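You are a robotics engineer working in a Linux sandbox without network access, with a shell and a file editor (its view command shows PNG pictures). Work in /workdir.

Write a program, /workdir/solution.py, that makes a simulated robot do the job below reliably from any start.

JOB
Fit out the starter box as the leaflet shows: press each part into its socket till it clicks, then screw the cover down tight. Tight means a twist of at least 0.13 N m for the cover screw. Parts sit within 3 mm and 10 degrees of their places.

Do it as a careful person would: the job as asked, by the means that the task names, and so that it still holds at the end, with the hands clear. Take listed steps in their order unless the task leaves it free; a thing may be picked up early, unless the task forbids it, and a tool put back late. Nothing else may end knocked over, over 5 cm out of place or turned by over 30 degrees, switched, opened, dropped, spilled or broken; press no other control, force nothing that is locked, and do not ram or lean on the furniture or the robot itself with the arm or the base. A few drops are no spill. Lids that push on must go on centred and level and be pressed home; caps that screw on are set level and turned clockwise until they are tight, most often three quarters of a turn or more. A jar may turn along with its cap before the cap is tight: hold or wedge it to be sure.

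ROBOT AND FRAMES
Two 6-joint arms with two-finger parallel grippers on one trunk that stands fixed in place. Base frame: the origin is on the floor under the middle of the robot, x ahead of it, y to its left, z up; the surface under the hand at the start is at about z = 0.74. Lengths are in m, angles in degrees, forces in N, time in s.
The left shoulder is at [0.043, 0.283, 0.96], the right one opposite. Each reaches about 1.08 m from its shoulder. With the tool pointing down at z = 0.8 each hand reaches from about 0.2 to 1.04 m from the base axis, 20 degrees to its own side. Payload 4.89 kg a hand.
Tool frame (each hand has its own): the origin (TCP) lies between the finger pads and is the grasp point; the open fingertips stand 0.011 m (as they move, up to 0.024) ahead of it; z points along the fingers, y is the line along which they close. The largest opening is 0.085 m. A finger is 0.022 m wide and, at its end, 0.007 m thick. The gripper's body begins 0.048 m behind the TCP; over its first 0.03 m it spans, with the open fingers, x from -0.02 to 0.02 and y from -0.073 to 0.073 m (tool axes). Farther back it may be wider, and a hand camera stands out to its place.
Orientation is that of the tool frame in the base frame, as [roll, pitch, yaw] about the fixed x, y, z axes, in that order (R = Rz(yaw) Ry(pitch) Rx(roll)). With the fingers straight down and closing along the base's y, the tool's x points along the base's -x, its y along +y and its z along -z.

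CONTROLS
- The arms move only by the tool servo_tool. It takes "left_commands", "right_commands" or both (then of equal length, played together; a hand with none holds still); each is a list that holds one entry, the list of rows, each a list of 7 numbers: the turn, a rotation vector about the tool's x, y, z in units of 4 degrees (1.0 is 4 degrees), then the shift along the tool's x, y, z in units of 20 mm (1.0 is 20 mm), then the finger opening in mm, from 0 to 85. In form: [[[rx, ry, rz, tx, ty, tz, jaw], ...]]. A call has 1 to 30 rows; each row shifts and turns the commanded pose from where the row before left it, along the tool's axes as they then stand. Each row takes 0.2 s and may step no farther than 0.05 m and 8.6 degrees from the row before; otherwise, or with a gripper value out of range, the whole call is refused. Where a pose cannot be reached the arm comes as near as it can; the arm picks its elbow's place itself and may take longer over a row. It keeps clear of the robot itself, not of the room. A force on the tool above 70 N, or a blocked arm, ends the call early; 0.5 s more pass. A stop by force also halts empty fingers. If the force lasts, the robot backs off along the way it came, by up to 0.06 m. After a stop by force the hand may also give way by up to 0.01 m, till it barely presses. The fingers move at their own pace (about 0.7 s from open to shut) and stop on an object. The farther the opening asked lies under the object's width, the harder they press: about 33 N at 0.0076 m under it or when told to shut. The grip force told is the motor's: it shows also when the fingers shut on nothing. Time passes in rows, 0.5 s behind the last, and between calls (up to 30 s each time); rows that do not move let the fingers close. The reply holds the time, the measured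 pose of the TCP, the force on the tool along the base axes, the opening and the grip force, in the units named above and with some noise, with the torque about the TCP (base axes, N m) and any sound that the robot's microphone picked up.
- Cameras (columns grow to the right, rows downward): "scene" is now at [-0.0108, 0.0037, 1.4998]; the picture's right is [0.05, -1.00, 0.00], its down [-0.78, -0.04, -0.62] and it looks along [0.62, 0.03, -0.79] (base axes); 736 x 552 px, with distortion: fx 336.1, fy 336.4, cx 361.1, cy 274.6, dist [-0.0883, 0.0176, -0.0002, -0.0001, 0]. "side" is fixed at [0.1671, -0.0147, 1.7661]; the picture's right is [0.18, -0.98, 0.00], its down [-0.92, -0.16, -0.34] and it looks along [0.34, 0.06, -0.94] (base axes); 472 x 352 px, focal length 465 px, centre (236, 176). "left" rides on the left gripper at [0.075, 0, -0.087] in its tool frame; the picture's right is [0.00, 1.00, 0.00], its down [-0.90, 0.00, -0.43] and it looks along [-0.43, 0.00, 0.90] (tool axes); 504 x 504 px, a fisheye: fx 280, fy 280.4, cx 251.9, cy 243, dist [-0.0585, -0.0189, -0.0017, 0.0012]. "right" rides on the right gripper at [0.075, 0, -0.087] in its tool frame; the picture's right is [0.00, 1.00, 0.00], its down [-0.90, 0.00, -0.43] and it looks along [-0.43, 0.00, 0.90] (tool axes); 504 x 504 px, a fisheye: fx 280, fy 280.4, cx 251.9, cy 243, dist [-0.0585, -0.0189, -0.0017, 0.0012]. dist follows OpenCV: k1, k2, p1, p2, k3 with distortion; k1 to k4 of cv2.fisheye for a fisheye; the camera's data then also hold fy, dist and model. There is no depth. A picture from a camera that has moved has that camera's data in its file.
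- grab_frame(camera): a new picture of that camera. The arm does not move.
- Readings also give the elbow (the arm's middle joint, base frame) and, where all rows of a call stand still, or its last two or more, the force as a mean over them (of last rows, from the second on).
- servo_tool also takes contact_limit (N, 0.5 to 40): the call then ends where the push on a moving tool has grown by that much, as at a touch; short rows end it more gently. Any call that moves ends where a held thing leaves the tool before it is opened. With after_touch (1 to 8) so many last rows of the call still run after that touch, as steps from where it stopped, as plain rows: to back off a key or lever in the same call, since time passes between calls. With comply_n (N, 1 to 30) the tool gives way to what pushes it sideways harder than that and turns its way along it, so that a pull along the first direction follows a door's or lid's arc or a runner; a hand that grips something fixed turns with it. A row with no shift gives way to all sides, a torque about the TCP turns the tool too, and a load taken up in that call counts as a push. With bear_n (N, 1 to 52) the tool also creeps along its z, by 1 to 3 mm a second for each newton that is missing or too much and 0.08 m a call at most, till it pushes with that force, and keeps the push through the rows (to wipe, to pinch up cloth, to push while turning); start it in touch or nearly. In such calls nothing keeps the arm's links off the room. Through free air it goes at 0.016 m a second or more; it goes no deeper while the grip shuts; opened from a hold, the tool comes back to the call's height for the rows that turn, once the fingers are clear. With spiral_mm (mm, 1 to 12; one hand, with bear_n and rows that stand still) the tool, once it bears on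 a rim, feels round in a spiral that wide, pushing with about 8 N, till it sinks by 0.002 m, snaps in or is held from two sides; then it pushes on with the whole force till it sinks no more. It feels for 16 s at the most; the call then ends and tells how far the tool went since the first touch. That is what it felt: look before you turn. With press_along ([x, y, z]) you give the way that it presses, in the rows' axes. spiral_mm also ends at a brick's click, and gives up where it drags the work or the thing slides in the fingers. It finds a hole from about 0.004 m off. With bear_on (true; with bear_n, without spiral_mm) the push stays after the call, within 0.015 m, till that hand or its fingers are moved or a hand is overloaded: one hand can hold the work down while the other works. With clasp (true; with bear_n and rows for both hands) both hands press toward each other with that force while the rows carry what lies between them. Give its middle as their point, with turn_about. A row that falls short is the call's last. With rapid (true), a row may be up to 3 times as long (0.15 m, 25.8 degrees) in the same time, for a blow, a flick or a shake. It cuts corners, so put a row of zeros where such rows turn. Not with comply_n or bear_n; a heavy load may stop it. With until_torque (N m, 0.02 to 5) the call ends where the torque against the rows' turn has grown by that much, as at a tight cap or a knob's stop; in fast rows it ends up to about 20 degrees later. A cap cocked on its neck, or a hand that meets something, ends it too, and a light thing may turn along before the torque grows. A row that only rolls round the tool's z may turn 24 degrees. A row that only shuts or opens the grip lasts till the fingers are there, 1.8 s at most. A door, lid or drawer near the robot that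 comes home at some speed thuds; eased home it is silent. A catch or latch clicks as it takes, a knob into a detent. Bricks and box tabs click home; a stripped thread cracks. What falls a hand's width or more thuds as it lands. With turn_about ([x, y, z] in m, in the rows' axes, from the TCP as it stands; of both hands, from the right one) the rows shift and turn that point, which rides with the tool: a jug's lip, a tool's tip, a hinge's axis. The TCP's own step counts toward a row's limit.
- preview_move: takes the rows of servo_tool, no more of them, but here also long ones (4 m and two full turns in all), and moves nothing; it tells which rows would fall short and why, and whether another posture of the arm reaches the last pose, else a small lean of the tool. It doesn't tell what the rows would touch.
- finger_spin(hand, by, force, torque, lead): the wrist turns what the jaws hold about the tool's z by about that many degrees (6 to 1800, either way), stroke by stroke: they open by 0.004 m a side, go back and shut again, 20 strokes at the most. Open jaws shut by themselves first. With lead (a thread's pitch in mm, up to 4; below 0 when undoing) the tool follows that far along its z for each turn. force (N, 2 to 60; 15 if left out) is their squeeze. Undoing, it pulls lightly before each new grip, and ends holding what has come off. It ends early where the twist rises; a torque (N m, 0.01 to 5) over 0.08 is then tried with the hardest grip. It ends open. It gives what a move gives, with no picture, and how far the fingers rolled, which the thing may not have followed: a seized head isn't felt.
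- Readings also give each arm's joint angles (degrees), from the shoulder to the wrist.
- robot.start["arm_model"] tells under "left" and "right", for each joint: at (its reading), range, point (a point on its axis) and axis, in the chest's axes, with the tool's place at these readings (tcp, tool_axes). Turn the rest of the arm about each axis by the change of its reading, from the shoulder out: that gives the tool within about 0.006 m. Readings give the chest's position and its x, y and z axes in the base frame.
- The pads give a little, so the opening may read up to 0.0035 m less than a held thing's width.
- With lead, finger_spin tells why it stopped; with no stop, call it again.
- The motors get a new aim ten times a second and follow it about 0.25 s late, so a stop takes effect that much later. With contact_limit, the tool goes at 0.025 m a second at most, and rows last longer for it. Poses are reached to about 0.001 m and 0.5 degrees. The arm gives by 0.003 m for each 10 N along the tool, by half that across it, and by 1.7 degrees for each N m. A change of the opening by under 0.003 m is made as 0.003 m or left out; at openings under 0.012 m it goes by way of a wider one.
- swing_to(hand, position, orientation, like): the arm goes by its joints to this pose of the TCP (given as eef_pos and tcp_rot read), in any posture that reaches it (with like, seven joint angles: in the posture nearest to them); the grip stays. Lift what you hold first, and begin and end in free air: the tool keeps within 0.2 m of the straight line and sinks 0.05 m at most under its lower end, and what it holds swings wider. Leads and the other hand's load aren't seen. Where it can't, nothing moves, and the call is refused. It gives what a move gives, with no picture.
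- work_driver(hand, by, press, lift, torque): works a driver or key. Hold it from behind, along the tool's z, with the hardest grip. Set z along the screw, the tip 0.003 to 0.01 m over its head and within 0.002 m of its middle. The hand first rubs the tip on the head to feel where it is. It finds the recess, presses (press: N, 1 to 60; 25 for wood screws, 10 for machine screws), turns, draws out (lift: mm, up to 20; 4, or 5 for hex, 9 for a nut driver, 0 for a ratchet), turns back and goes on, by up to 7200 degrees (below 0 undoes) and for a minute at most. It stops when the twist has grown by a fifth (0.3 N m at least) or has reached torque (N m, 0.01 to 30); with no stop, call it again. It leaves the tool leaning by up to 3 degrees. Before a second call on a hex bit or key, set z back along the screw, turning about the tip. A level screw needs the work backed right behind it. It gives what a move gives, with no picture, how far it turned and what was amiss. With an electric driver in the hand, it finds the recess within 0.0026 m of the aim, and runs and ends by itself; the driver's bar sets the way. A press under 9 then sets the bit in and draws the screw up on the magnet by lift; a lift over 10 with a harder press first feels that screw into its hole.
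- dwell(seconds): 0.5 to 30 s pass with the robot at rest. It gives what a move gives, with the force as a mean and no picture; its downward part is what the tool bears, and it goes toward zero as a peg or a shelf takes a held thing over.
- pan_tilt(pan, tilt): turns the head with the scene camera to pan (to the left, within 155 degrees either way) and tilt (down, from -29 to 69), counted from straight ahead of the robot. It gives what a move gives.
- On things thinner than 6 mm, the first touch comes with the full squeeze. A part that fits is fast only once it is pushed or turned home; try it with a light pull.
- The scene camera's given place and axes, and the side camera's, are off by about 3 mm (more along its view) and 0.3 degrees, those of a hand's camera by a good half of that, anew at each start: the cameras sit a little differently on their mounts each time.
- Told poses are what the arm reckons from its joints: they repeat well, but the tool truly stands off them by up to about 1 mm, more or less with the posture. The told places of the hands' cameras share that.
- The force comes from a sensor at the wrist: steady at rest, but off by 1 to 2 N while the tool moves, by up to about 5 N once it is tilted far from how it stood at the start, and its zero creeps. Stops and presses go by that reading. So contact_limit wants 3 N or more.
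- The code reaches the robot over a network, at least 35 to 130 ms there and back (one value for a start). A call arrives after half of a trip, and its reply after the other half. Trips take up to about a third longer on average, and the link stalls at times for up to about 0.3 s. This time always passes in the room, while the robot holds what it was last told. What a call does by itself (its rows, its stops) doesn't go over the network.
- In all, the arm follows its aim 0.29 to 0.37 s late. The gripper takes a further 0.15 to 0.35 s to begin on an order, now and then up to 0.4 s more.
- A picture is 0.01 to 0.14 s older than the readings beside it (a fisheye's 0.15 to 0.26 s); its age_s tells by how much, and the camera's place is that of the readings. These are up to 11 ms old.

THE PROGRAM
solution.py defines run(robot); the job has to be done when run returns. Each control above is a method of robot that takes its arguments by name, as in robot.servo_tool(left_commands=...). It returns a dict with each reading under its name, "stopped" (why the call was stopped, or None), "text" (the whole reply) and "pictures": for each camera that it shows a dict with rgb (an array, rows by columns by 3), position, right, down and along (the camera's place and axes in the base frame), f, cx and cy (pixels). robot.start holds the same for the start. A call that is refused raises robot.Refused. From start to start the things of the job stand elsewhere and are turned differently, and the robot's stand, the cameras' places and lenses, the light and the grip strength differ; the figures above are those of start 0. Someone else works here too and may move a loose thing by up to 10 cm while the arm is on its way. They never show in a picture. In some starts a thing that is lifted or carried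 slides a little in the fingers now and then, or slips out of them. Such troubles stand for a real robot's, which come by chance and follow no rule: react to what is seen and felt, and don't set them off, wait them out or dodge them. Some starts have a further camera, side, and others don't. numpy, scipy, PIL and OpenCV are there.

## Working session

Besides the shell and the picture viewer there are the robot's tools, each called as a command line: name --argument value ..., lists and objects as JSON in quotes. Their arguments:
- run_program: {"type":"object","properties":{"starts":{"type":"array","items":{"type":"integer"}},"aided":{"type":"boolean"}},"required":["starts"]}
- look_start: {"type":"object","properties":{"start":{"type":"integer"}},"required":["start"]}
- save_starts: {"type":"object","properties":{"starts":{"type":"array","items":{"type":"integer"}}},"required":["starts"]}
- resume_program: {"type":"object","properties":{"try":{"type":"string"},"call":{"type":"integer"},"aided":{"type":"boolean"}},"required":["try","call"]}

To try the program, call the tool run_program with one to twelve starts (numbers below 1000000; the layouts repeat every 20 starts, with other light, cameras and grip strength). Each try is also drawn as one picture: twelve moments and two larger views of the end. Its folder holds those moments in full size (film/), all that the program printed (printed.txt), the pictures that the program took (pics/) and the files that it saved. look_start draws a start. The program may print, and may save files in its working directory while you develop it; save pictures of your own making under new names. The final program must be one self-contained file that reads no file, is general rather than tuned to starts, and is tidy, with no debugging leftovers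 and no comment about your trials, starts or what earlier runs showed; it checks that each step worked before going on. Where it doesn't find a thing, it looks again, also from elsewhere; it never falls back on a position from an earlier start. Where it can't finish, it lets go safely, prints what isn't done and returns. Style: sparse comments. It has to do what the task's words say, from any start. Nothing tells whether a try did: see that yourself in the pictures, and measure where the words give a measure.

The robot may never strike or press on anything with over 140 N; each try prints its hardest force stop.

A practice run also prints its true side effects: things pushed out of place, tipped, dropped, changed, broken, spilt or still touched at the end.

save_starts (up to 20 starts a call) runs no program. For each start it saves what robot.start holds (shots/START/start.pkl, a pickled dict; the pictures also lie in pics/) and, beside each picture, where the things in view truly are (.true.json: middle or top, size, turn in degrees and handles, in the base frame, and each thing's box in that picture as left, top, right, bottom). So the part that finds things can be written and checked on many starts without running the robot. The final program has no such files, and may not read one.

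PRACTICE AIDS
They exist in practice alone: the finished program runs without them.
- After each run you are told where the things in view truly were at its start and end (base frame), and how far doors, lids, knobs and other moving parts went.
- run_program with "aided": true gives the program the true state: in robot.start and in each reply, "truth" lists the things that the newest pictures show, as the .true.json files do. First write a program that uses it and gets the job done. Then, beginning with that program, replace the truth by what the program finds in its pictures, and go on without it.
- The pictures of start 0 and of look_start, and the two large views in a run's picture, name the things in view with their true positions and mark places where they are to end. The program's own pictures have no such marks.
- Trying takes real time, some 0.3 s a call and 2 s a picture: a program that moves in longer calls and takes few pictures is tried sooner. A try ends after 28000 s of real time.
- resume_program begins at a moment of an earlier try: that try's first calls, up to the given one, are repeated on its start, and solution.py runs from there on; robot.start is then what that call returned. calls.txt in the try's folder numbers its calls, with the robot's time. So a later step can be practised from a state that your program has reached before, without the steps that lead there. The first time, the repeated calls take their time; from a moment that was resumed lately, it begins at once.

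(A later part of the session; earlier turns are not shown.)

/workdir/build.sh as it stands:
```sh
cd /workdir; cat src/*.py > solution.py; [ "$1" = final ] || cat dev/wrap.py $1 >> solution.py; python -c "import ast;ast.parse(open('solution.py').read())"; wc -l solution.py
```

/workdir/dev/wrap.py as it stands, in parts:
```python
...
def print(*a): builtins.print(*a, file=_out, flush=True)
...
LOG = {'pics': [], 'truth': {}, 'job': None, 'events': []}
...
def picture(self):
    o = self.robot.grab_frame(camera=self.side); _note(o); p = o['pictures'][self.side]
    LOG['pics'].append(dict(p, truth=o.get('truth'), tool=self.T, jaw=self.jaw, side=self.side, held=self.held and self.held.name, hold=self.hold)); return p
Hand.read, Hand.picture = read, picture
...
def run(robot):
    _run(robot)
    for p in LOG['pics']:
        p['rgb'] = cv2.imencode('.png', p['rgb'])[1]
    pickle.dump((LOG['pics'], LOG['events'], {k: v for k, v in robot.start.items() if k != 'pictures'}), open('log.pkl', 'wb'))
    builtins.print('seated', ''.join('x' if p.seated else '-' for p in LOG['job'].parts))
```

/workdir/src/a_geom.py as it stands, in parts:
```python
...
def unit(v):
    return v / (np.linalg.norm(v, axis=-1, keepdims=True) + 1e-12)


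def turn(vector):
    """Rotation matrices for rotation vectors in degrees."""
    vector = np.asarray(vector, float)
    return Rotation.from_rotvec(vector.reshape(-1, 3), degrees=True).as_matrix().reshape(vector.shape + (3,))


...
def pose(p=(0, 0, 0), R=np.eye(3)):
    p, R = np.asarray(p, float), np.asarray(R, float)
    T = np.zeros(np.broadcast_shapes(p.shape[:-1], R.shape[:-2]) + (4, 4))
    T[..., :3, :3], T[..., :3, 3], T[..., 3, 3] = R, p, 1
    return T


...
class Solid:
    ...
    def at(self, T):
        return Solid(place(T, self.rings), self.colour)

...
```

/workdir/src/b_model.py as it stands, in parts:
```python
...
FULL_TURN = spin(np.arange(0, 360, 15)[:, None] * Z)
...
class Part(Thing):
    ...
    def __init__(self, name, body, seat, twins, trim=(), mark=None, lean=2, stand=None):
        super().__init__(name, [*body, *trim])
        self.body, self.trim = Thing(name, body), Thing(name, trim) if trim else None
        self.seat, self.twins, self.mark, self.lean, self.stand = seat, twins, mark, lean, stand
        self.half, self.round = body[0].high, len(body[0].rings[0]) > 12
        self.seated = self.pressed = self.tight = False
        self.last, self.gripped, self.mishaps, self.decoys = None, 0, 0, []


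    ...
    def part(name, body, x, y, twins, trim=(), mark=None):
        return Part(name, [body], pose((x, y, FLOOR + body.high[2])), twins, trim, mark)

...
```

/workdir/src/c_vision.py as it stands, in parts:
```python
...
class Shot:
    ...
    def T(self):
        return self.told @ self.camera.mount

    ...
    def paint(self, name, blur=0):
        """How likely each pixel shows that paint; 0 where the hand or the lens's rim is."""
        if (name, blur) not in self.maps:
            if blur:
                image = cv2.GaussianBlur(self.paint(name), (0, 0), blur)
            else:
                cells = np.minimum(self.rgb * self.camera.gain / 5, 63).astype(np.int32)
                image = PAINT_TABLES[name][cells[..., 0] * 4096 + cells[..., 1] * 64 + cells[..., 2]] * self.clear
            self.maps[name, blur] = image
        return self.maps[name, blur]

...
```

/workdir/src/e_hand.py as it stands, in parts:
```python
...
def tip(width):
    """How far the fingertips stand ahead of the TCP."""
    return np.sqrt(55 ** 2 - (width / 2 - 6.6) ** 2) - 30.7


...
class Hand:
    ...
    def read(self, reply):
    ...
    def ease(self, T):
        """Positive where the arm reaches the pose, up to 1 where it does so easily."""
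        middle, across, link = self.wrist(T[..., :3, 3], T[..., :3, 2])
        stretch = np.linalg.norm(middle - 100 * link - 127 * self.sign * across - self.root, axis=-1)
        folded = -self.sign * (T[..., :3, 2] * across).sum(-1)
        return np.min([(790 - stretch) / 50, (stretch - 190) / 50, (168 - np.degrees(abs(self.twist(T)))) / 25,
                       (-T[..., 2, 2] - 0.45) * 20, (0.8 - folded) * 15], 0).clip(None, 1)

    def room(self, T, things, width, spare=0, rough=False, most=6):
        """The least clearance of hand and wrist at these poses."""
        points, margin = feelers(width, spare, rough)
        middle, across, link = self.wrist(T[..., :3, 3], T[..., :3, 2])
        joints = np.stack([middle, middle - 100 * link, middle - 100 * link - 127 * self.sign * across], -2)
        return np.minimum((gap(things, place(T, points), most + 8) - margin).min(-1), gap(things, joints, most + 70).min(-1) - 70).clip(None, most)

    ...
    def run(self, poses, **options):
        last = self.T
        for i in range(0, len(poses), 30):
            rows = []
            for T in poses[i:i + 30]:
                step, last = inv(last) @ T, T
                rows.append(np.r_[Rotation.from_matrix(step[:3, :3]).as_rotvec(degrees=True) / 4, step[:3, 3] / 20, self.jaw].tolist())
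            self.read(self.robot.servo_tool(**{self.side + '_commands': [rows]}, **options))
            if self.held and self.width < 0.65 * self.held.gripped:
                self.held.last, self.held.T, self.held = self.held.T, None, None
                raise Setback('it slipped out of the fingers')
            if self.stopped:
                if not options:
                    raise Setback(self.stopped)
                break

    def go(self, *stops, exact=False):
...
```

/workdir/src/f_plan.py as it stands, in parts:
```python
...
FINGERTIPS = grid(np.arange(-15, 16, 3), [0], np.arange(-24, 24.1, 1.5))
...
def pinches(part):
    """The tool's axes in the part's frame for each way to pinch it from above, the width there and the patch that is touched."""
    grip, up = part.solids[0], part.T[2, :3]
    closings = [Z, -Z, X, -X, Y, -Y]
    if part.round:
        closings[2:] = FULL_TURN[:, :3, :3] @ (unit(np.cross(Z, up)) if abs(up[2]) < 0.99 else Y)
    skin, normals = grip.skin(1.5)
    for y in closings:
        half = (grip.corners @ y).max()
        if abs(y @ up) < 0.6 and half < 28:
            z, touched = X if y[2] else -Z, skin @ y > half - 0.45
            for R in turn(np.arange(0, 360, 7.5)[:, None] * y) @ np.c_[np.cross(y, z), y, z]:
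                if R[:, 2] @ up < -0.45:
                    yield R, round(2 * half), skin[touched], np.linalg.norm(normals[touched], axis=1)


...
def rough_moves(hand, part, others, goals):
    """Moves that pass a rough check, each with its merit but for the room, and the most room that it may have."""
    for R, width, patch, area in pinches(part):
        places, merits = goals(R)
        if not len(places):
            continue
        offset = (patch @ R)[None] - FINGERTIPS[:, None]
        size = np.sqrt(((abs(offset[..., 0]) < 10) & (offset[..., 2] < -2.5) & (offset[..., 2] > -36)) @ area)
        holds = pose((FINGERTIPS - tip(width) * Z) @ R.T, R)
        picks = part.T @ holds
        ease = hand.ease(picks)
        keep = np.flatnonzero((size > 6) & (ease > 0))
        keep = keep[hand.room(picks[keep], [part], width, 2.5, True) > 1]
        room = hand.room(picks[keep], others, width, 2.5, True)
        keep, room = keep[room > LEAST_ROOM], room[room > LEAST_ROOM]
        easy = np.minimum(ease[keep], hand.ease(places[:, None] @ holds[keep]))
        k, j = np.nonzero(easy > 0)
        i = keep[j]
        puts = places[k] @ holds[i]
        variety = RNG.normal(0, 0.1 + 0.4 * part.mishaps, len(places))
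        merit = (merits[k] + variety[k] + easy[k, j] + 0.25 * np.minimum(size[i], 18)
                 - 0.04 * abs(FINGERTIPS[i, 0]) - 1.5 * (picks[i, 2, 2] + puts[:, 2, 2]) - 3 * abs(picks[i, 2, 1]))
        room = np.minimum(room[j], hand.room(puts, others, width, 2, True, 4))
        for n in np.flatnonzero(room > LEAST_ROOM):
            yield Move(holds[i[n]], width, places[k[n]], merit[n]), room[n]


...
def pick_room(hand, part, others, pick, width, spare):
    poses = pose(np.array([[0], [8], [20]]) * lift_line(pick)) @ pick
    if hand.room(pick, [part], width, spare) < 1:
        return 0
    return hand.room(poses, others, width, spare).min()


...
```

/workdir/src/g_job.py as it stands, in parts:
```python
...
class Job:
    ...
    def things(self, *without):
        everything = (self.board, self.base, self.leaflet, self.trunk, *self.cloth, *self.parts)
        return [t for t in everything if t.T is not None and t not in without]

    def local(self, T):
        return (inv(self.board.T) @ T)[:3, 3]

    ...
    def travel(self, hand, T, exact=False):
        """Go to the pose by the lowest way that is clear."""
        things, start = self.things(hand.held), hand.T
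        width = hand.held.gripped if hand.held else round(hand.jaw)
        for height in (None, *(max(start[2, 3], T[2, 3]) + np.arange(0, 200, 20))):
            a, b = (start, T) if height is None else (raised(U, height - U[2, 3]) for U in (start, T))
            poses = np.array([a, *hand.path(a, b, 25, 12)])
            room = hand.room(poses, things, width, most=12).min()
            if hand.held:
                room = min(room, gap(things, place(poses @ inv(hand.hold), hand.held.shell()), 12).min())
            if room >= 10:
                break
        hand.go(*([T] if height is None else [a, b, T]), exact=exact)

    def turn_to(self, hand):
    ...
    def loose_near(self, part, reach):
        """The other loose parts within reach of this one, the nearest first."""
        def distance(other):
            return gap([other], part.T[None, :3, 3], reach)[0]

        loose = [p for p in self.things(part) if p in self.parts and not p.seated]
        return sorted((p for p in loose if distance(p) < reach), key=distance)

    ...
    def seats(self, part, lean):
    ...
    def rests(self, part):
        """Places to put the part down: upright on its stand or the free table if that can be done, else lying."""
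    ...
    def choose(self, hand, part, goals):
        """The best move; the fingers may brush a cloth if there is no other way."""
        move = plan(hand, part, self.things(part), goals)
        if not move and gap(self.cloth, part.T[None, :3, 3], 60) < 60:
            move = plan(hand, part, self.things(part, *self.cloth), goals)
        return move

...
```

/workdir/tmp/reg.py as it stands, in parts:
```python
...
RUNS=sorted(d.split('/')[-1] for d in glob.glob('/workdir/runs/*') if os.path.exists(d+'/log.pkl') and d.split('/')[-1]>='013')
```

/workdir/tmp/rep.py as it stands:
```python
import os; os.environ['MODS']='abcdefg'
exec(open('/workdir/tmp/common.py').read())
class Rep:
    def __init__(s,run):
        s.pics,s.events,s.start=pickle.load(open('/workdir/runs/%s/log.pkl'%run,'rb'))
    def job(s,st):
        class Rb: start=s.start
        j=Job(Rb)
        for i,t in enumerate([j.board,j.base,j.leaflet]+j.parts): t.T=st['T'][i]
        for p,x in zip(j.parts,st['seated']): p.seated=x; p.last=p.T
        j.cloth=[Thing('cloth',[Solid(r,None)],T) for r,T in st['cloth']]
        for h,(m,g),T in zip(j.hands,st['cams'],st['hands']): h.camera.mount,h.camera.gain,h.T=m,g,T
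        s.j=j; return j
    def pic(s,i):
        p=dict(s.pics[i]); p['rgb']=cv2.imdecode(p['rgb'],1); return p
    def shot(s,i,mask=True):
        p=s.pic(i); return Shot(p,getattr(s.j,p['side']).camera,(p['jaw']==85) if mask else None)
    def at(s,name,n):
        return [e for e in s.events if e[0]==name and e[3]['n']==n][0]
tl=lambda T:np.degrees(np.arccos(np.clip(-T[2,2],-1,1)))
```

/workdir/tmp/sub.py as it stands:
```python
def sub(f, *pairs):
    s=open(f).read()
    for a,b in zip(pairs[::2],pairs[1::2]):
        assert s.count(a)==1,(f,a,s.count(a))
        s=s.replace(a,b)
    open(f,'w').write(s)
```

```bash
cd /workdir; sed -n '60,72p;100,180p' runs/015_start13/log.txt | cut -c1-175
```

```text
  t816 #73 choose w20 merit 10.9 tilt 0>0 up[0. 0. 1.] hold[0. 0. 0.] room 6.0 3.9 (0s)
  t840 #74 grip right w19.9 (0s)
  t853 #75 follow_base [0.5 0.4 0. ] | ['[-33.8  55.  103.7] up[ 0. -0.  1.] err[ 0.3 -0.7 -0.8] tilt 0/0'] (0s)
      t865 r [-33.7   9.9  55.7] F[ 0.3 -1.5 -0.2] w19.9 | stopped in row 10 (right hand): TOUCH; the commanded pose no | 
  t865 #75 bring_in high 7.3 (0s)
      t868 r [-33.5   9.1  48.4] F[-0.1 -1.6  0.8] w19.9 | stopped in row 6 (right hand): it sank and bears again, or i | snap
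  t872 #75 install SEATED (0s)
  t893 #79 identify breaker n4 True q0.48 ev-1.97 [ 113.7 -111.     8. ] up[-0.  1.  0.] err[ 4.5  3.  -0.5] tilt 90/90 (1s)
  t893 #79 choose w30 merit 11.7 tilt 0>0 up[0. 1. 0.] hold[ 0. -3.  0.] room 5.0 5.0 (1s)
breaker: the grip missed
  t944 #84 identify breaker n4 True q0.45 ev6.37 [ 117.1 -111.2    8.2] up[ 0. -1.  0.] err[ 0.1  0.9 -0.3] tilt 90/90 (1s)
  t944 #84 choose w30 merit 12.1 tilt 0>0 up[ 0. -1.  0.] hold[ 0.  3. -6.] room 4.6 5.0 (1s)
  t973 #85 grip right w30.0 (0s)
  t1324 #110 choose w34 merit 17.6 tilt 30>60 up[0. 0. 1.] hold[ 0.4  7.5 13. ] room 4.1 6.0 (2s)
  t1345 #111 grip right w33.3 (0s)
      t1364 r [-174.4 -107.    33.5] F[-1.8 -1.3  0.5] w33.3 | stopped in row 9 (right hand): TOUCH; the commanded pose now | 
  t1390 #115 identify capacitor n4 True q0.36 ev4.14 [-174.3 -120.     8.8] up[0. 0. 1.] err[ 0.6  0.5 -0.7] tilt 0/0 (1s)
  t1390 #115 choose w34 merit 11.7 tilt 0>0 up[0. 0. 1.] hold[ 0.  0. -9.] room 6.0 6.0 (4s)
  t1423 #116 grip right w33.6 (0s)
  t1436 #117 follow_base [0.5 0.4 0. ] | ['[ 52.8  25.5 120.1] up[-0. -0.  1.] err[-0.1 -0.3 -1.4] tilt 0/0'] (0s)
      t1448 r [30.9 63.9 61.1] F[-1.1 -2.7 -0.7] w33.6 | stopped in row 9 (right hand): TOUCH; the commanded pose now | 
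  t1448 #117 bring_in high 8.4 (0s)
      t1451 r [30.8 63.6 52.1] F[ 0.  -1.3  0.6] w33.6 | stopped in row 6 (right hand): it sank and bears again, or i | snap
  t1454 #117 install SEATED (0s)
  t1477 #121 identify relay n4 True q0.61 ev6.47 [ 135.  -402.4   -5.8] up[0. 1. 0.] err[ 0.5  0.5 -0.3] tilt 90/90 (1s)
  t1477 #121 choose w36 merit 12.7 tilt 0>0 up[0. 1. 0.] hold[ 0. -6.  0.] room 4.5 5.0 (1s)
  t1504 #122 grip right w36.4 (0s)
      t1516 r [-175.3 -119.4   13. ] F[-0.7 -1.3  0.1] w36.4 | stopped in row 10 (right hand): TOUCH; the commanded pose no | 
  t1540 #126 identify relay n4 True q0.66 ev6.93 [-175.  -121.3   -5.6] up[-0.  1.  0.] err[ 0.9 -0.1 -0.1] tilt 90/90 (1s)
  t1540 #126 choose w36 merit 12.7 tilt 0>0 up[0. 1. 0.] hold[ 0. -6.  0.] room 5.4 5.0 (1s)
  t1571 #127 grip right w36.4 (0s)
      t1578 r [-175.3 -121.1   11.4] F[-0.3 -1.4  0.1] w36.4 | stopped in row 10 (right hand): TOUCH; the commanded pose no | 
  t1602 #131 identify relay n4 True q0.63 ev7.45 [-174.2 -120.7   -5.7] up[-0.  1.  0.] err[ 0.7  0.5 -0.2] tilt 90/90 (1s)
  t1602 #131 choose w36 merit 12.7 tilt 0>0 up[0. 1. 0.] hold[ 0. -6.  0.] room 5.3 5.0 (1s)
  t1633 #132 grip right w36.4 (0s)
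      t1641 r [-174.6 -119.5   11.5] F[-0.1 -1.   0. ] w36.4 | stopped in row 10 (right hand): TOUCH; the commanded pose no | 
  t1664 #136 identify relay n4 True q0.68 ev6.59 [-174.4 -119.6   -5.7] up[-0.  1.  0.] err[ 0.5  0.6 -0.2] tilt 90/90 (1s)
  t1664 #136 choose w36 merit 12.7 tilt 0>0 up[0. 1. 0.] hold[-0. -6.  0.] room 5.3 5.0 (1s)
  t1687 #137 grip right w36.4 (0s)
      t1694 r [-174.9 -118.8   10.9] F[ 0.2 -0.8 -1. ] w36.4 | stopped in row 10 (right hand): TOUCH; the commanded pose no | 
  t1721 #141 identify relay n4 True q0.62 ev6.23 [-174.7 -119.5   -5.6] up[-0.  1.  0.] err[ 0.1  0.7 -0. ] tilt 90/90 (1s)
  t1721 #141 choose w36 merit 12.7 tilt 0>0 up[0. 1. 0.] hold[ 0. -6.  0.] room 5.4 5.0 (1s)
  t1740 #142 grip right w36.4 (0s)
      t1758 r [-174.8 -119.8   11.2] F[-0.6 -0.4  0.2] w36.4 | stopped in row 10 (right hand): TOUCH; the commanded pose no | 
  t1784 #146 identify relay n4 True q0.62 ev6.86 [-175.7 -118.7   -5.7] up[0. 1. 0.] err[-0.8  0.  -0.2] tilt 90/90 (1s)
  t1784 #146 choose w36 merit 12.7 tilt 0>0 up[0. 1. 0.] hold[-0. -6.  0.] room 5.3 5.0 (1s)
  t1803 #147 grip right w36.4 (0s)
      t1821 r [-174.9 -120.4   10.9] F[ 0.2 -0.2  0.2] w36.4 | stopped in row 10 (right hand): TOUCH; the commanded pose no | 
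  t1848 #151 identify relay n4 True q0.62 ev6.37 [-174.1 -119.7   -5.7] up[-0.  1.  0.] err[ 0.8  0.5 -0.2] tilt 90/90 (1s)
  t1848 #151 choose w36 merit 12.7 tilt 0>0 up[0. 1. 0.] hold[ 0. -6.  0.] room 5.3 5.0 (1s)
  t1868 #152 grip right w36.4 (0s)
      t1886 r [-174.9 -119.8   11.8] F[ 0.1 -0.5  0.1] w36.4 | stopped in row 10 (right hand): TOUCH; the commanded pose no | 
  t1912 #156 identify relay n4 True q0.68 ev6.77 [-175.8 -119.    -5.8] up[0. 1. 0.] err[-1.   0.7 -0.2] tilt 90/90 (1s)
  t1912 #156 choose w36 merit 12.6 tilt 0>0 up[0. 1. 0.] hold[ 0. -6.  0.] room 5.2 5.0 (1s)
  t1937 #157 grip right w36.4 (0s)
      t1955 r [-174.4 -120.    12.3] F[-0.2 -0.3  0. ] w36.4 | stopped in row 10 (right hand): TOUCH; the commanded pose no | 
  t1979 #161 identify relay n4 True q0.64 ev6.32 [-173.7 -119.    -5.8] up[-0.  1.  0.] err[ 1.2  0.3 -0.3] tilt 90/90 (1s)
  t1979 #161 choose w36 merit 12.7 tilt 0>0 up[0. 1. 0.] hold[ 0. -6.  0.] room 5.2 5.0 (1s)
  t2008 #162 grip right w36.4 (0s)
      t2016 r [-175.6 -120.    11.2] F[-0.1  0.  -0.1] w36.4 | stopped in row 10 (right hand): TOUCH; the commanded pose no | 
  t2039 #166 identify relay n4 True q0.61 ev7.38 [-175.2 -120.2   -5.7] up[-0.  1.  0.] err[ 0.7  0.1 -0.2] tilt 90/90 (1s)
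  t2039 #166 choose w36 merit 12.7 tilt 0>0 up[0. 1. 0.] hold[ 0. -6.  0.] room 5.3 5.0 (1s)
  t2070 #167 grip right w36.4 (0s)
      t2078 r [-174.8 -119.8   11.7] F[ 0.1 -0.1 -0.3] w36.4 | stopped in row 10 (right hand): TOUCH; the commanded pose no | 
  t2102 #171 identify relay n4 True q0.63 ev6.49 [-174.7 -119.7   -5.7] up[-0.  1.  0.] err[ 0.2  0.5 -0.2] tilt 90/90 (1s)
  t2102 #171 choose w36 merit 12.8 tilt 0>0 up[0. 1. 0.] hold[ 0. -6.  0.] room 5.3 5.0 (1s)
  t2132 #172 grip right w36.4 (0s)
      t2150 r [-175.3 -120.3   11.1] F[ 0.2 -0.1 -0.3] w36.4 | stopped in row 10 (right hand): TOUCH; the commanded pose no | 
  t2177 #176 identify relay n4 True q0.63 ev6.46 [-176.2 -119.3   -5.8] up[-0.  1.  0.] err[-0.4  0.4 -0.3] tilt 90/90 (1s)
  t2177 #176 choose w36 merit 12.7 tilt 0>0 up[0. 1. 0.] hold[ 0. -6.  0.] room 5.2 5.0 (1s)
  t2203 #177 grip right w36.4 (0s)
      t2211 r [-174.3 -119.9   11.5] F[-0.3 -0.1  0.1] w36.4 | stopped in row 10 (right hand): TOUCH; the commanded pose no | 
  t2237 #181 identify relay n4 True q0.56 ev6.71 [-175.3 -119.9   -5.6] up[-0.  1.  0.] err[-0.4  0.9 -0.1] tilt 90/90 (1s)
  t2237 #181 choose w36 merit 12.8 tilt 0>0 up[0. 1. 0.] hold[ 0. -6.  0.] room 5.4 5.0 (1s)
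  t2263 #182 grip right w36.4 (0s)
      t2281 r [-175.7 -120.3   11. ] F[-0.4  0.   0.3] w36.4 | stopped in row 9 (right hand): TOUCH; the commanded pose now | 
  t2304 #186 identify relay n4 True q0.63 ev6.53 [-175.  -119.3   -5.8] up[-0.  1.  0.] err[ 0.9 -0.1 -0.3] tilt 90/90 (1s)
  t2304 #186 choose w36 merit 12.7 tilt 0>0 up[0. 1. 0.] hold[ 0. -6.  0.] room 5.2 5.0 (1s)
  t2335 #187 grip right w36.4 (0s)
      t2353 r [-175.2 -120.2   10.7] F[-0.3  0.4  0.1] w36.4 | stopped in row 10 (right hand): TOUCH; the commanded pose no | 
Traceback (most recent call last):
  File "solution.py", line 1539, in work
    try: _work(self)
         ~~~~~^^^^^^
  File "solution.py", line 1448, in work
    self.fit_in(part)
    ~~~~~~~~~~~^^^^^^
  File "solution.py", line 1430, in fit_in
    raise Setback(f'the {part.name} could not be put in')
<run_path>.Setback: the relay could not be put in

Stopped: the relay could not be put in
Not done: relay, surge module, cover, screw, screw
```

```bash
cd /workdir; cat > tmp/t27.py <<'E'
exec(open('/workdir/tmp/reg.py').read())
r=Rep('015_start13')
for n in (121,126):
  e=r.at('choose',n); j=r.job(e[2]); part=j.parts[e[1][0]]; hand=j.right; others=j.things(part)
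  print(j.board.T[:3,3],part.T)
  goals=j.rests(part)
  for R,width,patch,area in pinches(part):
    if width==36: continue
    places,merits=goals(R)
    if not (merits>5).any(): continue
    offset = (patch @ R)[None] - FINGERTIPS[:, None]
    out=[]
    for lim in (-1,-2.5):
        size = np.sqrt(((abs(offset[..., 0]) < 10) & (offset[..., 2] < lim) & (offset[..., 2] > -36)) @ area)
        holds = pose((FINGERTIPS - tip(width) * Z) @ R.T, R); picks = part.T @ holds
        k=(size>6); a=k.sum(); k&=hand.ease(picks)>0; b=k.sum(); k&=hand.room(picks,[part],width,2.5,True)>1; c=k.sum(); k&=hand.room(picks,others,width,2.5,True)>0.8; d=k.sum()
        k2=[i for i in np.flatnonzero(k) if pick_room(hand,part,others,picks[i],width,2.5)>0.8]
        puts=places[merits>5][:,None]@holds[k2]
        out.append((a,b,c,d,len(k2),(hand.ease(puts)>0).sum() if k2 else 0))
    print(width,'tilt %.0f'%tl(part.T@pose(R=R)),R[:,1],np.array(out).tolist())
E
python tmp/t27.py; grep -h -A1 "identify relay.*tilt 90" runs/01[345]*/log.txt | grep -v "^--" | cut -c1-130 | grep -B1 -v "identify\|w36 merit 12\.[678] tilt 0>0" | head -70
```

```text
[645.02  95.28 756.5 ] [[   0.06    0.     -1.    779.56]
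 [  -1.      0.     -0.06 -307.26]
 [   0.      1.      0.    750.66]
 [   0.      0.      0.      1.  ]]
28 tilt 30 [1. 0. 0.] [[245, 0, 0, 0, 0, 0], [234, 0, 0, 0, 0, 0]]
28 tilt 37 [1. 0. 0.] [[252, 0, 0, 0, 0, 0], [241, 0, 0, 0, 0, 0]]
28 tilt 45 [1. 0. 0.] [[253, 0, 0, 0, 0, 0], [242, 0, 0, 0, 0, 0]]
28 tilt 52 [1. 0. 0.] [[261, 0, 0, 0, 0, 0], [250, 0, 0, 0, 0, 0]]
28 tilt 60 [1. 0. 0.] [[265, 0, 0, 0, 0, 0], [254, 0, 0, 0, 0, 0]]
28 tilt 60 [-1.  0.  0.] [[265, 265, 74, 0, 0, 0], [254, 254, 67, 0, 0, 0]]
28 tilt 52 [-1.  0.  0.] [[261, 261, 75, 0, 0, 0], [250, 250, 68, 0, 0, 0]]
28 tilt 45 [-1.  0.  0.] [[253, 253, 69, 0, 0, 0], [242, 242, 65, 0, 0, 0]]
28 tilt 37 [-1.  0.  0.] [[252, 252, 75, 0, 0, 0], [241, 241, 69, 0, 0, 0]]
28 tilt 30 [-1.  0.  0.] [[245, 245, 65, 0, 0, 0], [234, 234, 57, 0, 0, 0]]
[645.02  95.28 756.5 ] [[ -0.     0.    -1.   469.9 ]
 [ -1.    -0.     0.   -25.82]
 [ -0.     1.     0.   750.87]
 [  0.     0.     0.     1.  ]]
28 tilt 30 [1. 0. 0.] [[245, 245, 65, 9, 2, 6], [234, 234, 57, 7, 0, 0]]
28 tilt 37 [1. 0. 0.] [[252, 252, 75, 0, 0, 0], [241, 241, 69, 0, 0, 0]]
28 tilt 45 [1. 0. 0.] [[253, 253, 69, 0, 0, 0], [242, 242, 65, 0, 0, 0]]
28 tilt 52 [1. 0. 0.] [[261, 261, 75, 0, 0, 0], [250, 250, 68, 0, 0, 0]]
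28 tilt 60 [1. 0. 0.] [[265, 265, 74, 0, 0, 0], [254, 254, 67, 0, 0, 0]]
28 tilt 60 [-1.  0.  0.] [[265, 265, 74, 0, 0, 0], [254, 254, 67, 0, 0, 0]]
28 tilt 52 [-1.  0.  0.] [[261, 261, 75, 0, 0, 0], [250, 250, 68, 0, 0, 0]]
28 tilt 45 [-1.  0.  0.] [[253, 253, 69, 0, 0, 0], [242, 242, 65, 0, 0, 0]]
28 tilt 37 [-1.  0.  0.] [[252, 252, 75, 0, 0, 0], [241, 241, 69, 0, 0, 0]]
28 tilt 30 [-1.  0.  0.] [[245, 245, 65, 9, 2, 8], [234, 234, 57, 7, 0, 0]]
  t1446 #138 identify relay n4 True q0.59 ev1.21 [ 129.5 -113.1   11.2] up[-0. -1.  0.] err[-1.2  2.3  0.3] tilt 90/90 (1s)
  t1446 #138 choose w28 merit 16.9 tilt 37>53 up[0. 0. 1.] hold[  0.  -10.2   4. ] room 6.0 6.0 (1s)
  t1034 #97 identify relay n4 True q0.61 ev1.22 [ 128.8 -392.4   -6. ] up[-0. -1.  0.] err[-1.6 -0.8 -0.1] tilt 90/90 (1s)
  t1034 #97 choose w28 merit 16.2 tilt 30>60 up[0. 0. 1.] hold[ 0.  -9.1  5.3] room 6.0 6.0 (1s)
  t1160 #107 identify relay n4 True q0.62 ev1.33 [-175.2 -121.6   -2.9] up[ 1. -0.  0.] err[ 0.3 -0.5 -3.7] tilt 90/90 (1s)
  t1160 #107 choose w22 merit 20.0 tilt 45>45 up[0. 0. 1.] hold[0. 0. 0.] room 6.0 6.0 (1s)
  t1276 #117 identify relay n4 True q0.52 ev1.26 [-174.8 -119.9    0.5] up[ 1. -0.  0.] err[-0.3  0.3 -0.3] tilt 90/90 (1s)
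  t1276 #117 choose w22 merit 20.0 tilt 37>53 up[0. 0. 1.] hold[-1.2  0.  -0.9] room 6.0 6.0 (1s)
  t1394 #127 identify relay n4 True q0.60 ev1.33 [-175.  -119.7   -2.9] up[ 1. -0.  0.] err[-0.5 -0.5 -3.7] tilt 90/90 (1s)
  t1394 #127 choose w22 merit 20.1 tilt 45>45 up[0. 0. 1.] hold[0. 0. 0.] room 6.0 6.0 (1s)
  t1260 #126 identify relay n4 True q0.64 ev1.14 [   6.8 -399.1   -5.9] up[ 0. -1.  0.] err[-1.2  0.6  0.3] tilt 90/90 (1s)
  t1260 #126 choose w36 merit 12.9 tilt 0>0 up[ 0. -1.  0.] hold[-0.  6.  0.] room 4.1 5.0 (1s)
  t1315 #131 identify relay n4 True q0.63 ev1.04 [-176.2 -119.9   -6. ] up[-0. -1.  0.] err[-1.7 -0.1  0.2] tilt 90/90 (1s)
  t1315 #131 choose w28 merit 15.9 tilt 30>60 up[0. 0. 1.] hold[ 0.  -9.3  1.9] room 3.5 6.0 (1s)
  t1077 #105 identify relay n4 True q0.65 ev0.78 [ 158.5 -361.5   -6. ] up[-0. -1.  0.] err[-0.6 -0.3  0.1] tilt 90/90 (1s)
  t1077 #105 choose w28 merit 10.7 tilt 0>0 up[ 0. -1.  0.] hold[ 0.  -4.5 -9. ] room 4.6 6.0 (0s)
  t1131 #110 identify relay n4 True q0.64 ev1.18 [-175.3 -119.4   -5.9] up[ 0. -1.  0.] err[-0.1  0.4  0.2] tilt 90/90 (1s)
  t1131 #110 choose w28 merit 17.1 tilt 30>60 up[0. 0. 1.] hold[ 0.  -9.1  5.3] room 6.0 6.0 (1s)
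--
  t1086 #102 identify relay n4 True q0.63 ev1.18 [-176.8 -120.4   -5.9] up[-0. -1.  0.] err[-2.  -0.1  0.6] tilt 90/90 (1s)
  t1086 #102 choose w28 merit 15.9 tilt 30>60 up[0. 0. 1.] hold[ 0.  -9.3  1.9] room 4.4 6.0 (1s)
  t1175 #110 identify relay n4 True q0.57 ev1.18 [ 140.7 -376.3   -6. ] up[ 0. -1.  0.] err[ 0.7 -1.2  0.3] tilt 90/90 (1s)
  t1175 #110 choose w28 merit 16.8 tilt 37>53 up[0. 0. 1.] hold[  0.  -10.2   4. ] room 6.0 6.0 (1s)
  t1496 #145 identify relay n4 True q0.55 ev1.14 [   9.6 -204.3   11.4] up[-0. -1.  0.] err[ 0.5 -0.2  0.1] tilt 90/90 (1s)
  t1496 #145 choose w28 merit 16.9 tilt 30>60 up[0. 0. 1.] hold[ 0.  -9.1  5.3] room 6.0 6.0 (1s)
  t1246 #112 identify relay n4 True q0.60 ev0.92 [ 198.1 -214.    -6. ] up[-0.  1.  0.] err[-1.7 -0.1  0.3] tilt 90/90 (1s)
  t1246 #112 choose w28 merit 14.6 tilt 37>53 up[0. 0. 1.] hold[ 0.  10.2  4. ] room 2.6 3.1 (1s)
--
  t1374 #121 identify relay n4 True q0.58 ev1.13 [-175.6 -119.9   -5.5] up[ 0. -1.  0.] err[-0.8 -0.8 -0. ] tilt 90/90 (1s)
  t1374 #121 choose w28 merit 15.9 tilt 37>53 up[0. 0. 1.] hold[  0.  -10.2   4. ] room 6.0 3.1 (1s)
--
  t1901 #158 identify relay n4 True q0.59 ev5.21 [-168.  -144.4   -5.6] up[-0. -1.  0.] err[-0.5 -1.  -0.4] tilt 90/90 (1s)
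  t1901 #158 choose w28 merit 16.3 tilt 60>30 up[0. 0. 1.] hold[  0.  -12.6  -2.1] room 6.0 6.0 (1s)
  t1246 #112 identify relay n4 True q0.59 ev6.72 [ 164.5 -284.1   -5.8] up[-0. -1.  0.] err[-0.5  1.4  0.4] tilt 90/90 (1s)
  t1246 #112 choose w36 merit 11.4 tilt 0>0 up[ 0. -1.  0.] hold[-12.   6.   0.] room 5.2 4.9 (1s)
--
  t1456 #130 identify relay n4 True q0.63 ev5.48 [-161.4 -136.    -6. ] up[-0. -1. -0.] err[-0.2  0.4  0.2] tilt 90/90 (1s)
  t1456 #130 choose w36 merit 14.6 tilt 15>15 up[ 0. -1.  0.] hold[1.2 4.3 0. ] room 3.8 3.8 (1s)
  t1523 #135 identify relay n4 True q0.60 ev6.75 [-176.2 -118.9   -6. ] up[-0. -1.  0.] err[-1.1  0.   0.3] tilt 90/90 (1s)
  t1523 #135 choose w36 merit 13.8 tilt 0>0 up[ 0. -1.  0.] hold[0. 6. 0.] room 4.8 5.0 (1s)
  t1608 #139 identify relay n4 True q0.64 ev6.07 [-174.9 -118.7   -6. ] up[-0. -1. -0.] err[0.2 0.7 0.2] tilt 90/90 (1s)
  t1608 #139 choose w36 merit 14.0 tilt 0>0 up[ 0. -1.  0.] hold[-0.  6.  0.] room 5.0 5.0 (1s)
  t1675 #143 identify relay n4 True q0.65 ev6.32 [-173.9 -118.3   -5.9] up[-0. -1. -0.] err[-0.   1.8  0.3] tilt 90/90 (1s)
  t1675 #143 choose w28 merit 16.6 tilt 60>30 up[0. 0. 1.] hold[  0.  -12.6  -2.1] room 6.0 6.0 (1s)
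--
  t1535 #138 identify relay n4 True q0.60 ev4.99 [ 165. -372.   -6.] up[-0. -1.  0.] err[-0.5  1.3  0.7] tilt 90/90 (1s)
  t1535 #138 choose w36 merit 12.5 tilt 0>0 up[ 0. -1.  0.] hold[-3.  6.  0.] room 4.2 5.0 (1s)
--
  t1605 #147 identify relay n4 True q0.58 ev5.36 [  78.6 -308.6   10.9] up[-0. -1. -0.] err[0.1 1.  0.6] tilt 90/90 (1s)
  t1605 #147 choose w36 merit 13.2 tilt 8>8 up[ 0. -1.  0.] hold[-0.6  4.5  0. ] room 5.0 5.1 (1s)
  t1663 #152 identify relay n4 True q0.62 ev5.82 [-175.  -120.5   -6.1] up[-0. -1. -0.] err[0.9 1.  0.6] tilt 90/90 (1s)
  t1663 #152 choose w36 merit 13.3 tilt 7>8 up[ 0. -1.  0.] hold[3.8 5.6 0. ] room 3.9 4.0 (1s)
  t1725 #157 identify relay n4 True q0.64 ev7.26 [-177.  -118.9   -6.3] up[-0. -1.  0.] err[-1.1  1.   0.4] tilt 90/90 (1s)
  t1725 #157 choose w36 merit 13.5 tilt 8>8 up[ 0. -1.  0.] hold[-0.6  4.5  0. ] room 4.8 5.1 (1s)
  t1804 #162 identify relay n4 True q0.61 ev5.97 [-175.  -119.2   -6.3] up[-0. -1. -0.] err[-0.1  1.2  0.3] tilt 90/90 (1s)
  t1804 #162 choose w36 merit 12.6 tilt 8>8 up[ 0. -1.  0.] hold[-0.6  4.5  0. ] room 4.8 5.1 (1s)
  t1856 #167 identify relay n4 True q0.64 ev5.92 [-175.2 -120.6   -6.1] up[ 0. -1. -0.] err[0.7 0.9 0.5] tilt 90/90 (1s)
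  t1856 #167 choose w36 merit 13.7 tilt 0>0 up[ 0. -1.  0.] hold[0. 6. 0.] room 4.9 5.0 (1s)
  t1911 #172 identify relay n4 True q0.65 ev6.01 [-175.3 -119.5   -6.2] up[ 0. -1. -0.] err[0.6 0.9 0.5] tilt 90/90 (1s)
  t1911 #172 choose w36 merit 13.2 tilt 0>0 up[ 0. -1.  0.] hold[-0.  6.  0.] room 4.8 5.0 (1s)
  t1976 #177 identify relay n4 True q0.63 ev4.57 [-175.1 -120.1   -6.3] up[-0. -1.  0.] err[0.  0.  0.4] tilt 90/90 (1s)
  t1976 #177 choose w28 merit 16.5 tilt 60>30 up[0. 0. 1.] hold[  0.  -12.6  -2.1] room 6.0 6.0 (1s)
  t2117 #190 identify relay n4 True q0.62 ev8.54 [-175.3 -119.5   -3. ] up[-1. -0.  0.] err[0.6 0.7 0.4] tilt 90/90 (1s)
  t2117 #190 choose w22 merit 19.1 tilt 37>53 up[0. 0. 1.] hold[ 2.9  0.  -6. ] room 2.6 3.2 (1s)
```

```bash
cd /workdir && cat > tmp/e1.py <<'E'
exec(open('tmp/sub.py').read())
sub('src/f_plan.py','''    """The tool's axes in the part's frame for each way to pinch it from above, the width there and the patch that is touched."""
    grip, up = part.solids[0], part.T[2, :3]
    closings = [Z, -Z, X, -X, Y, -Y]
    if part.round:
        closings[2:] = FULL_TURN[:, :3, :3] @ (unit(np.cross(Z, up)) if abs(up[2]) < 0.99 else Y)
    skin, normals = grip.skin(1.5)
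    for y in closings:
        half = (grip.corners @ y).max()
        if abs(y @ up) < 0.6 and half < 28:
            z, touched = X if y[2] else -Z, skin @ y > half - 0.45
            for R in turn(np.arange(0, 360, 7.5)[:, None] * y) @ np.c_[np.cross(y, z), y, z]:
                if R[:, 2] @ up < -0.45:
                    yield R, round(2 * half), skin[touched], np.linalg.norm(normals[touched], axis=1)
''','''    """For each way to pinch the part from above: the tool's pose in its frame, the width and the smaller patch that is touched."""
    up, closings = part.T[2, :3], [Z, -Z, X, -X, Y, -Y]
    if part.round:
        closings[2:] = FULL_TURN[:, :3, :3] @ (unit(np.cross(Z, up)) if abs(up[2]) < 0.99 else Y)
    corners = np.vstack([s.corners for s in part.grips])
    skin, normals = map(np.vstack, zip(*(s.skin(1.5) for s in part.grips)))
    for y in closings:
        low, high = (corners @ y).min(), (corners @ y).max()
        if abs(y @ up) < 0.6 and high - low < 56:
            z, touched = X if y[2] else -Z, min(skin @ y > high - 0.45, skin @ y < low + 0.45, key=np.sum)
            for R in turn(np.arange(0, 360, 7.5)[:, None] * y) @ np.c_[np.cross(y, z), y, z]:
                if R[:, 2] @ up < -0.45:
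                    yield pose((low + high) / 2 * y, R), round(high - low), skin[touched], np.linalg.norm(normals[touched], axis=1)
''',
"""    for R, width, patch, area in pinches(part):
        places, merits = goals(R)
""","""    for pinch, width, patch, area in pinches(part):
        places, merits = goals(pinch[:3, :3])
""","offset = (patch @ R)[None]","offset = (patch @ pinch[:3, :3])[None]",
"holds = pose((FINGERTIPS - tip(width) * Z) @ R.T, R)","holds = pinch @ pose(FINGERTIPS - tip(width) * Z)")
sub('src/b_model.py',"""        self.half, self.round =""","""        self.grips = [body[0], *(s for s in trim if s.colour == body[0].colour)]
        self.half, self.round =""")
sub('src/c_vision.py',"""        if (name, blur) not in self.maps:
""","""        if len(self.maps) > 10:
            self.maps.clear()
        if (name, blur) not in self.maps:
""")
sub('src/e_hand.py',"""self.width < 0.65 * self.held.gripped:""","""(self.width < 0.65 * self.held.gripped or 'left the tool' in (self.stopped or '')):""")
sub('src/g_job.py',"""        things, start = self.things(hand.held), hand.T
        width = hand.held.gripped if hand.held else round(hand.jaw)
        for height in (None, *(max(start[2, 3], T[2, 3]) + np.arange(0, 200, 20))):
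""","""        things, start, ways = self.things(hand.held, self.trunk), hand.T, []
        width = hand.held.gripped if hand.held else round(hand.jaw)
        for height in (None, *(max(start[2, 3], T[2, 3]) + np.arange(0, 200, 20))):
""","""            if room >= 10:
                break
        hand.go(*([T] if height is None else [a, b, T]), exact=exact)
""","""            ways.append((room - 0.2 * len(ways), [T] if height is None else [a, b, T]))
            if room >= 10:
                break
        hand.go(*max(ways, key=lambda way: way[0])[1], exact=exact)
""")
sub('dev/wrap.py',"LOG['pics'].append(dict(p, truth","LOG['pics'].append(dict(p, rgb=cv2.imencode('.png', p['rgb'])[1], truth","""    for p in LOG['pics']:
        p['rgb'] = cv2.imencode('.png', p['rgb'])[1]
""","")
E
python tmp/e1.py; cat > tmp/t27.py <<'E'
exec(open('/workdir/tmp/reg.py').read())
for run in RUNS:
  r=Rep(run); done=set()
  for e in r.events:
    if e[0]=='choose' and e[1][0]==8 and e[3]['n'] not in done and len(done)<3:
      done.add(e[3]['n']); j=r.job(e[2]); p=j.parts[8]; h=j.right
      m=j.choose(h,p,j.seats(p,2)) or j.choose(h,p,j.rests(p))
      print(run,e[3]['n'],j.local(p.T).round(),p.T[2,:3].round(1),m and 'w%d merit %.1f tilt %.0f>%.0f up%s hold%s'%(m.width,m.merit,tl(p.T@m.hold),tl(m.goal@m.hold),m.goal[2,:3].round(1),(m.hold[:3,3]+tip(m.width)*m.hold[:3,2]).round(1)))
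E
python tmp/t27.py
```

```text
013_start0 138 [ 130. -113.   11.] [-0. -1.  0.] w32 merit 17.1 tilt 52>38 up[0. 0. 1.] hold[-1.8 -1.8  2.4]
013_start0 143 [-175. -121.    0.] [-0.  0.  1.] w22 merit 11.6 tilt 0>0 up[0. 0. 1.] hold[0. 0. 3.]
013_start1 124 [ 161. -307.    3.] [-0.4 -0.9  0.3] w32 merit 16.3 tilt 40>38 up[0. 0. 1.] hold[-1.8  0.9 -1.2]
013_start1 128 [ 161. -307.    4.] [-0.4 -0.9  0.3] w32 merit 16.5 tilt 46>30 up[0. 0. 1.] hold[-1.8  0.   0. ]
013_start1 133 [-175. -121.    0.] [0. 0. 1.] w22 merit 11.9 tilt 0>0 up[0. 0. 1.] hold[0. 0. 3.]
013_start2 97 [ 129. -392.   -6.] [-0. -1.  0.] w32 merit 15.6 tilt 30>60 up[0. 0. 1.] hold[-1.8  1.3 -0.8]
013_start2 102 [-175. -120.    1.] [ 0.  0. -1.] w22 merit 11.9 tilt 45>45 up[-1.  0.  0.] hold[1.1 0.  1.1]
013_start2 107 [-175. -122.   -3.] [ 1. -0.  0.] w22 merit 20.0 tilt 52>38 up[0. 0. 1.] hold[-0.9  0.  -1.2]
013_start3 126 [   7. -399.   -6.] [ 0. -1.  0.] w32 merit 15.2 tilt 30>60 up[0. 0. 1.] hold[-1.8  2.4 -4.8]
013_start3 131 [-176. -120.   -6.] [-0. -1.  0.] w32 merit 16.7 tilt 30>60 up[0. 0. 1.] hold[-1.8  1.3 -0.8]
013_start3 136 [-175. -119.    0.] [0. 0. 1.] w22 merit 12.1 tilt 0>0 up[0. 0. 1.] hold[0. 0. 3.]
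014_start4 105 [ 158. -362.   -6.] [-0. -1.  0.] w32 merit 10.2 tilt 0>0 up[ 0. -1.  0.] hold[-1.8  4.5 -9. ]
014_start4 110 [-175. -119.   -6.] [ 0. -1.  0.] w32 merit 17.0 tilt 52>38 up[0. 0. 1.] hold[-1.8 -1.8  2.4]
014_start4 115 [-175. -120.    0.] [ 0. -0.  1.] w22 merit 11.8 tilt 0>0 up[0. 0. 1.] hold[0.  0.  1.5]
014_start5 97 [ 142. -376.   -6.] [ 0. -1.  0.] w36 merit 12.5 tilt 8>8 up[ 0. -1.  0.] hold[0.6 4.5 0. ]
014_start5 102 [-177. -120.   -6.] [-0. -1.  0.] w32 merit 16.3 tilt 45>45 up[0. 0. 1.] hold[-1.8  0.  -4.2]
014_start5 107 [-176. -120.   -0.] [-0. -0.  1.] w22 merit 11.3 tilt 0>0 up[0. 0. 1.] hold[0. 0. 3.]
014_start6 110 [ 141. -376.   -6.] [ 0. -1.  0.] w32 merit 16.9 tilt 30>60 up[0. 0. 1.] hold[-1.8  1.3 -0.8]
014_start6 115 [-175. -121.    0.] [-0. -0.  1.] w22 merit 11.5 tilt 0>0 up[0. 0. 1.] hold[0. 0. 3.]
014_start7 145 [  10. -204.   11.] [-0. -1.  0.] w32 merit 16.8 tilt 37>53 up[0. 0. 1.] hold[-1.8  0.6 -4.2]
014_start7 150 [-175. -120.    0.] [ 0. -0.  1.] w22 merit 12.0 tilt 0>0 up[0. 0. 1.] hold[0. 0. 0.]
014_start8 112 [ 198. -214.   -6.] [-0.  1.  0.] w32 merit 15.6 tilt 37>53 up[0. 0. 1.] hold[-1.8 -0.6  3.3]
014_start8 116 [-175. -120.    0.] [0. 0. 1.] w22 merit 11.9 tilt 0>0 up[0. 0. 1.] hold[0. 0. 3.]
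014_start9 116 [123. -94.  11.] [-0. -1. -0.] w36 merit 12.6 tilt 0>0 up[ 0. -1.  0.] hold[-0.  6.  0.]
014_start9 121 [-176. -120.   -5.] [ 0. -1.  0.] w32 merit 16.7 tilt 45>45 up[0. 0. 1.] hold[-1.8  0.  -4.2]
014_start9 126 [-176. -120.    0.] [0. 0. 1.] w22 merit 11.9 tilt 0>0 up[0. 0. 1.] hold[0. 0. 3.]
015_start11 145 [ 142. -296.   11.] [ 0. -1.  0.] w32 merit 17.1 tilt 30>60 up[0. 0. 1.] hold[-1.8  1.3 -0.8]
015_start11 150 [-175. -120.   -5.] [ 0. -1. -0.] w36 merit 12.6 tilt 0>0 up[ 0. -1.  0.] hold[0. 6. 0.]
015_start11 158 [-168. -144.   -6.] [-0. -1.  0.] w32 merit 17.0 tilt 52>38 up[0. 0. 1.] hold[-1.8 -1.8  2.4]
015_start12 112 [ 165. -284.   -6.] [-0. -1.  0.] w36 merit 11.3 tilt 8>8 up[ 0. -1.  0.] hold[-12.7   4.4   0. ]
015_start12 117 [-174. -120.   -6.] [ 0. -1. -0.] w36 merit 12.7 tilt 0>0 up[ 0. -1.  0.] hold[-0.  6.  0.]
015_start12 121 [-174. -120.   -6.] [-0. -1.  0.] w36 merit 12.7 tilt 0>0 up[ 0. -1.  0.] hold[-0.  6.  0.]
015_start13 121 [ 135. -402.   -6.] [0. 1. 0.] w36 merit 12.5 tilt 0>0 up[0. 1. 0.] hold[-0. -6.  0.]
015_start13 126 [-175. -121.   -6.] [-0.  1.  0.] w32 merit 15.4 tilt 30>60 up[0. 0. 1.] hold[-1.8 -3.7 -5.6]
015_start13 131 [-174. -121.   -6.] [-0.  1.  0.] w32 merit 15.3 tilt 30>60 up[0. 0. 1.] hold[-1.8 -3.7 -5.6]
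015_start16 138 [ 165. -372.   -6.] [-0. -1.  0.] w32 merit 15.7 tilt 30>60 up[0. 0. 1.] hold[-1.8  1.3 -0.8]
015_start16 147 [  79. -309.   11.] [-0. -1. -0.] w32 merit 15.3 tilt 30>60 up[0. 0. 1.] hold[-1.8  2.4 -4.8]
015_start16 152 [-175. -120.   -6.] [-0. -1. -0.] w36 merit 12.6 tilt 0>0 up[ 0. -1.  0.] hold[-0.  6.  0.]
```

```bash
cd /workdir; cat > tmp/t28.py <<'E'
exec(open('/workdir/tmp/reg.py').read())
for run,n in (('015_start16',152),('015_start12',117)):
  r=Rep(run)
  e=r.at('choose',n); j=r.job(e[2]); part=j.parts[e[1][0]]; hand=j.right; others=j.things(part)
  print(j.board.T[:3,3],part.T[:3,3],[(t.name,j.local(t.T).round()) for t in j.loose_near(part,150)])
  goals=j.rests(part)
  for P,width,patch,area in pinches(part):
    if width==36: continue
    R=P[:3,:3]
    places,merits=goals(R)
    if not (merits>5).any(): continue
    offset = (patch @ R)[None] - FINGERTIPS[:, None]
    size = np.sqrt(((abs(offset[..., 0]) < 10) & (offset[..., 2] < -2.5) & (offset[..., 2] > -36)) @ area)
    holds = P@pose(FINGERTIPS - tip(width) * Z); picks = part.T @ holds
    k=(size>6); a=k.sum(); k&=hand.ease(picks)>0; b=k.sum(); k&=hand.room(picks,[part],width,2.5,True)>1; c=k.sum(); k&=hand.room(picks,others,width,2.5,True)>0.8; d=k.sum()
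    k2=[i for i in np.flatnonzero(k) if pick_room(hand,part,others,picks[i],width,2.5)>0.8]
    puts=places[merits>5][:,None]@holds[k2]
    print(width,'tilt %.0f'%tl(part.T@P),R[:,1],a,b,c,d,len(k2),(hand.ease(puts)>0).sum(1) if k2 else 0,(hand.room(puts,others,width,2)>0.8).sum(1) if k2 else 0, {t.name:round(float(hand.room(picks[len(picks)//2],[t],width,2.5,most=30)),1) for t in (j.trunk,j.board,j.base)})
E
python tmp/t28.py
```

```text
[545.01  46.06 757.69] [369.9  -74.28 751.63] [('screw', array([ -47., -155.,   23.]))]
32 tilt 60 [1. 0. 0.] 149 149 149 0 0 0 0 {'trunk': -170.1, 'board': -19.3, 'base': 30.0}
32 tilt 53 [1. 0. 0.] 166 166 166 0 0 0 0 {'trunk': -157.9, 'board': -8.1, 'base': 30.0}
32 tilt 45 [1. 0. 0.] 166 166 166 0 0 0 0 {'trunk': -141.8, 'board': 3.2, 'base': 30.0}
32 tilt 38 [1. 0. 0.] 164 164 164 0 0 0 0 {'trunk': -122.2, 'board': 4.2, 'base': 30.0}
32 tilt 30 [1. 0. 0.] 165 165 165 0 0 0 0 {'trunk': -99.7, 'board': 5.4, 'base': 30.0}
32 tilt 30 [-1.  0.  0.] 165 165 165 0 0 0 0 {'trunk': -99.7, 'board': 5.4, 'base': 30.0}
32 tilt 38 [-1.  0.  0.] 164 164 164 0 0 0 0 {'trunk': -122.2, 'board': 4.2, 'base': 30.0}
32 tilt 45 [-1.  0.  0.] 166 166 166 0 0 0 0 {'trunk': -141.8, 'board': 3.2, 'base': 30.0}
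32 tilt 53 [-1.  0.  0.] 166 166 166 0 0 0 0 {'trunk': -157.9, 'board': 2.2, 'base': 30.0}
32 tilt 60 [-1.  0.  0.] 149 149 149 0 0 0 0 {'trunk': -170.1, 'board': 1.4, 'base': 30.0}
[544.9  -54.55 757.21] [ 370.82 -174.39  751.45] [('screw', array([ -47., -155.,   23.]))]
32 tilt 60 [1. 0. 0.] 149 149 149 0 0 0 0 {'trunk': -129.1, 'board': -19.6, 'base': 30.0}
32 tilt 53 [1. 0. 0.] 166 166 166 0 0 0 0 {'trunk': -109.8, 'board': -7.8, 'base': 30.0}
32 tilt 45 [1. 0. 0.] 166 116 116 0 0 0 0 {'trunk': -99.2, 'board': 3.5, 'base': 30.0}
32 tilt 38 [1. 0. 0.] 164 66 66 0 0 0 0 {'trunk': -99.6, 'board': 4.5, 'base': 30.0}
32 tilt 30 [1. 0. 0.] 165 97 97 0 0 0 0 {'trunk': -100.9, 'board': 5.7, 'base': 30.0}
32 tilt 30 [-1.  0.  0.] 165 97 97 0 0 0 0 {'trunk': -100.9, 'board': 5.7, 'base': 30.0}
32 tilt 38 [-1.  0.  0.] 164 66 66 0 0 0 0 {'trunk': -99.6, 'board': 4.5, 'base': 30.0}
32 tilt 45 [-1.  0.  0.] 166 116 116 0 0 0 0 {'trunk': -99.2, 'board': 3.5, 'base': 30.0}
32 tilt 53 [-1.  0.  0.] 166 166 166 0 0 0 0 {'trunk': -109.8, 'board': 2.5, 'base': 30.0}
32 tilt 60 [-1.  0.  0.] 149 149 149 0 0 0 0 {'trunk': -129.1, 'board': -4.9, 'base': 30.0}
```

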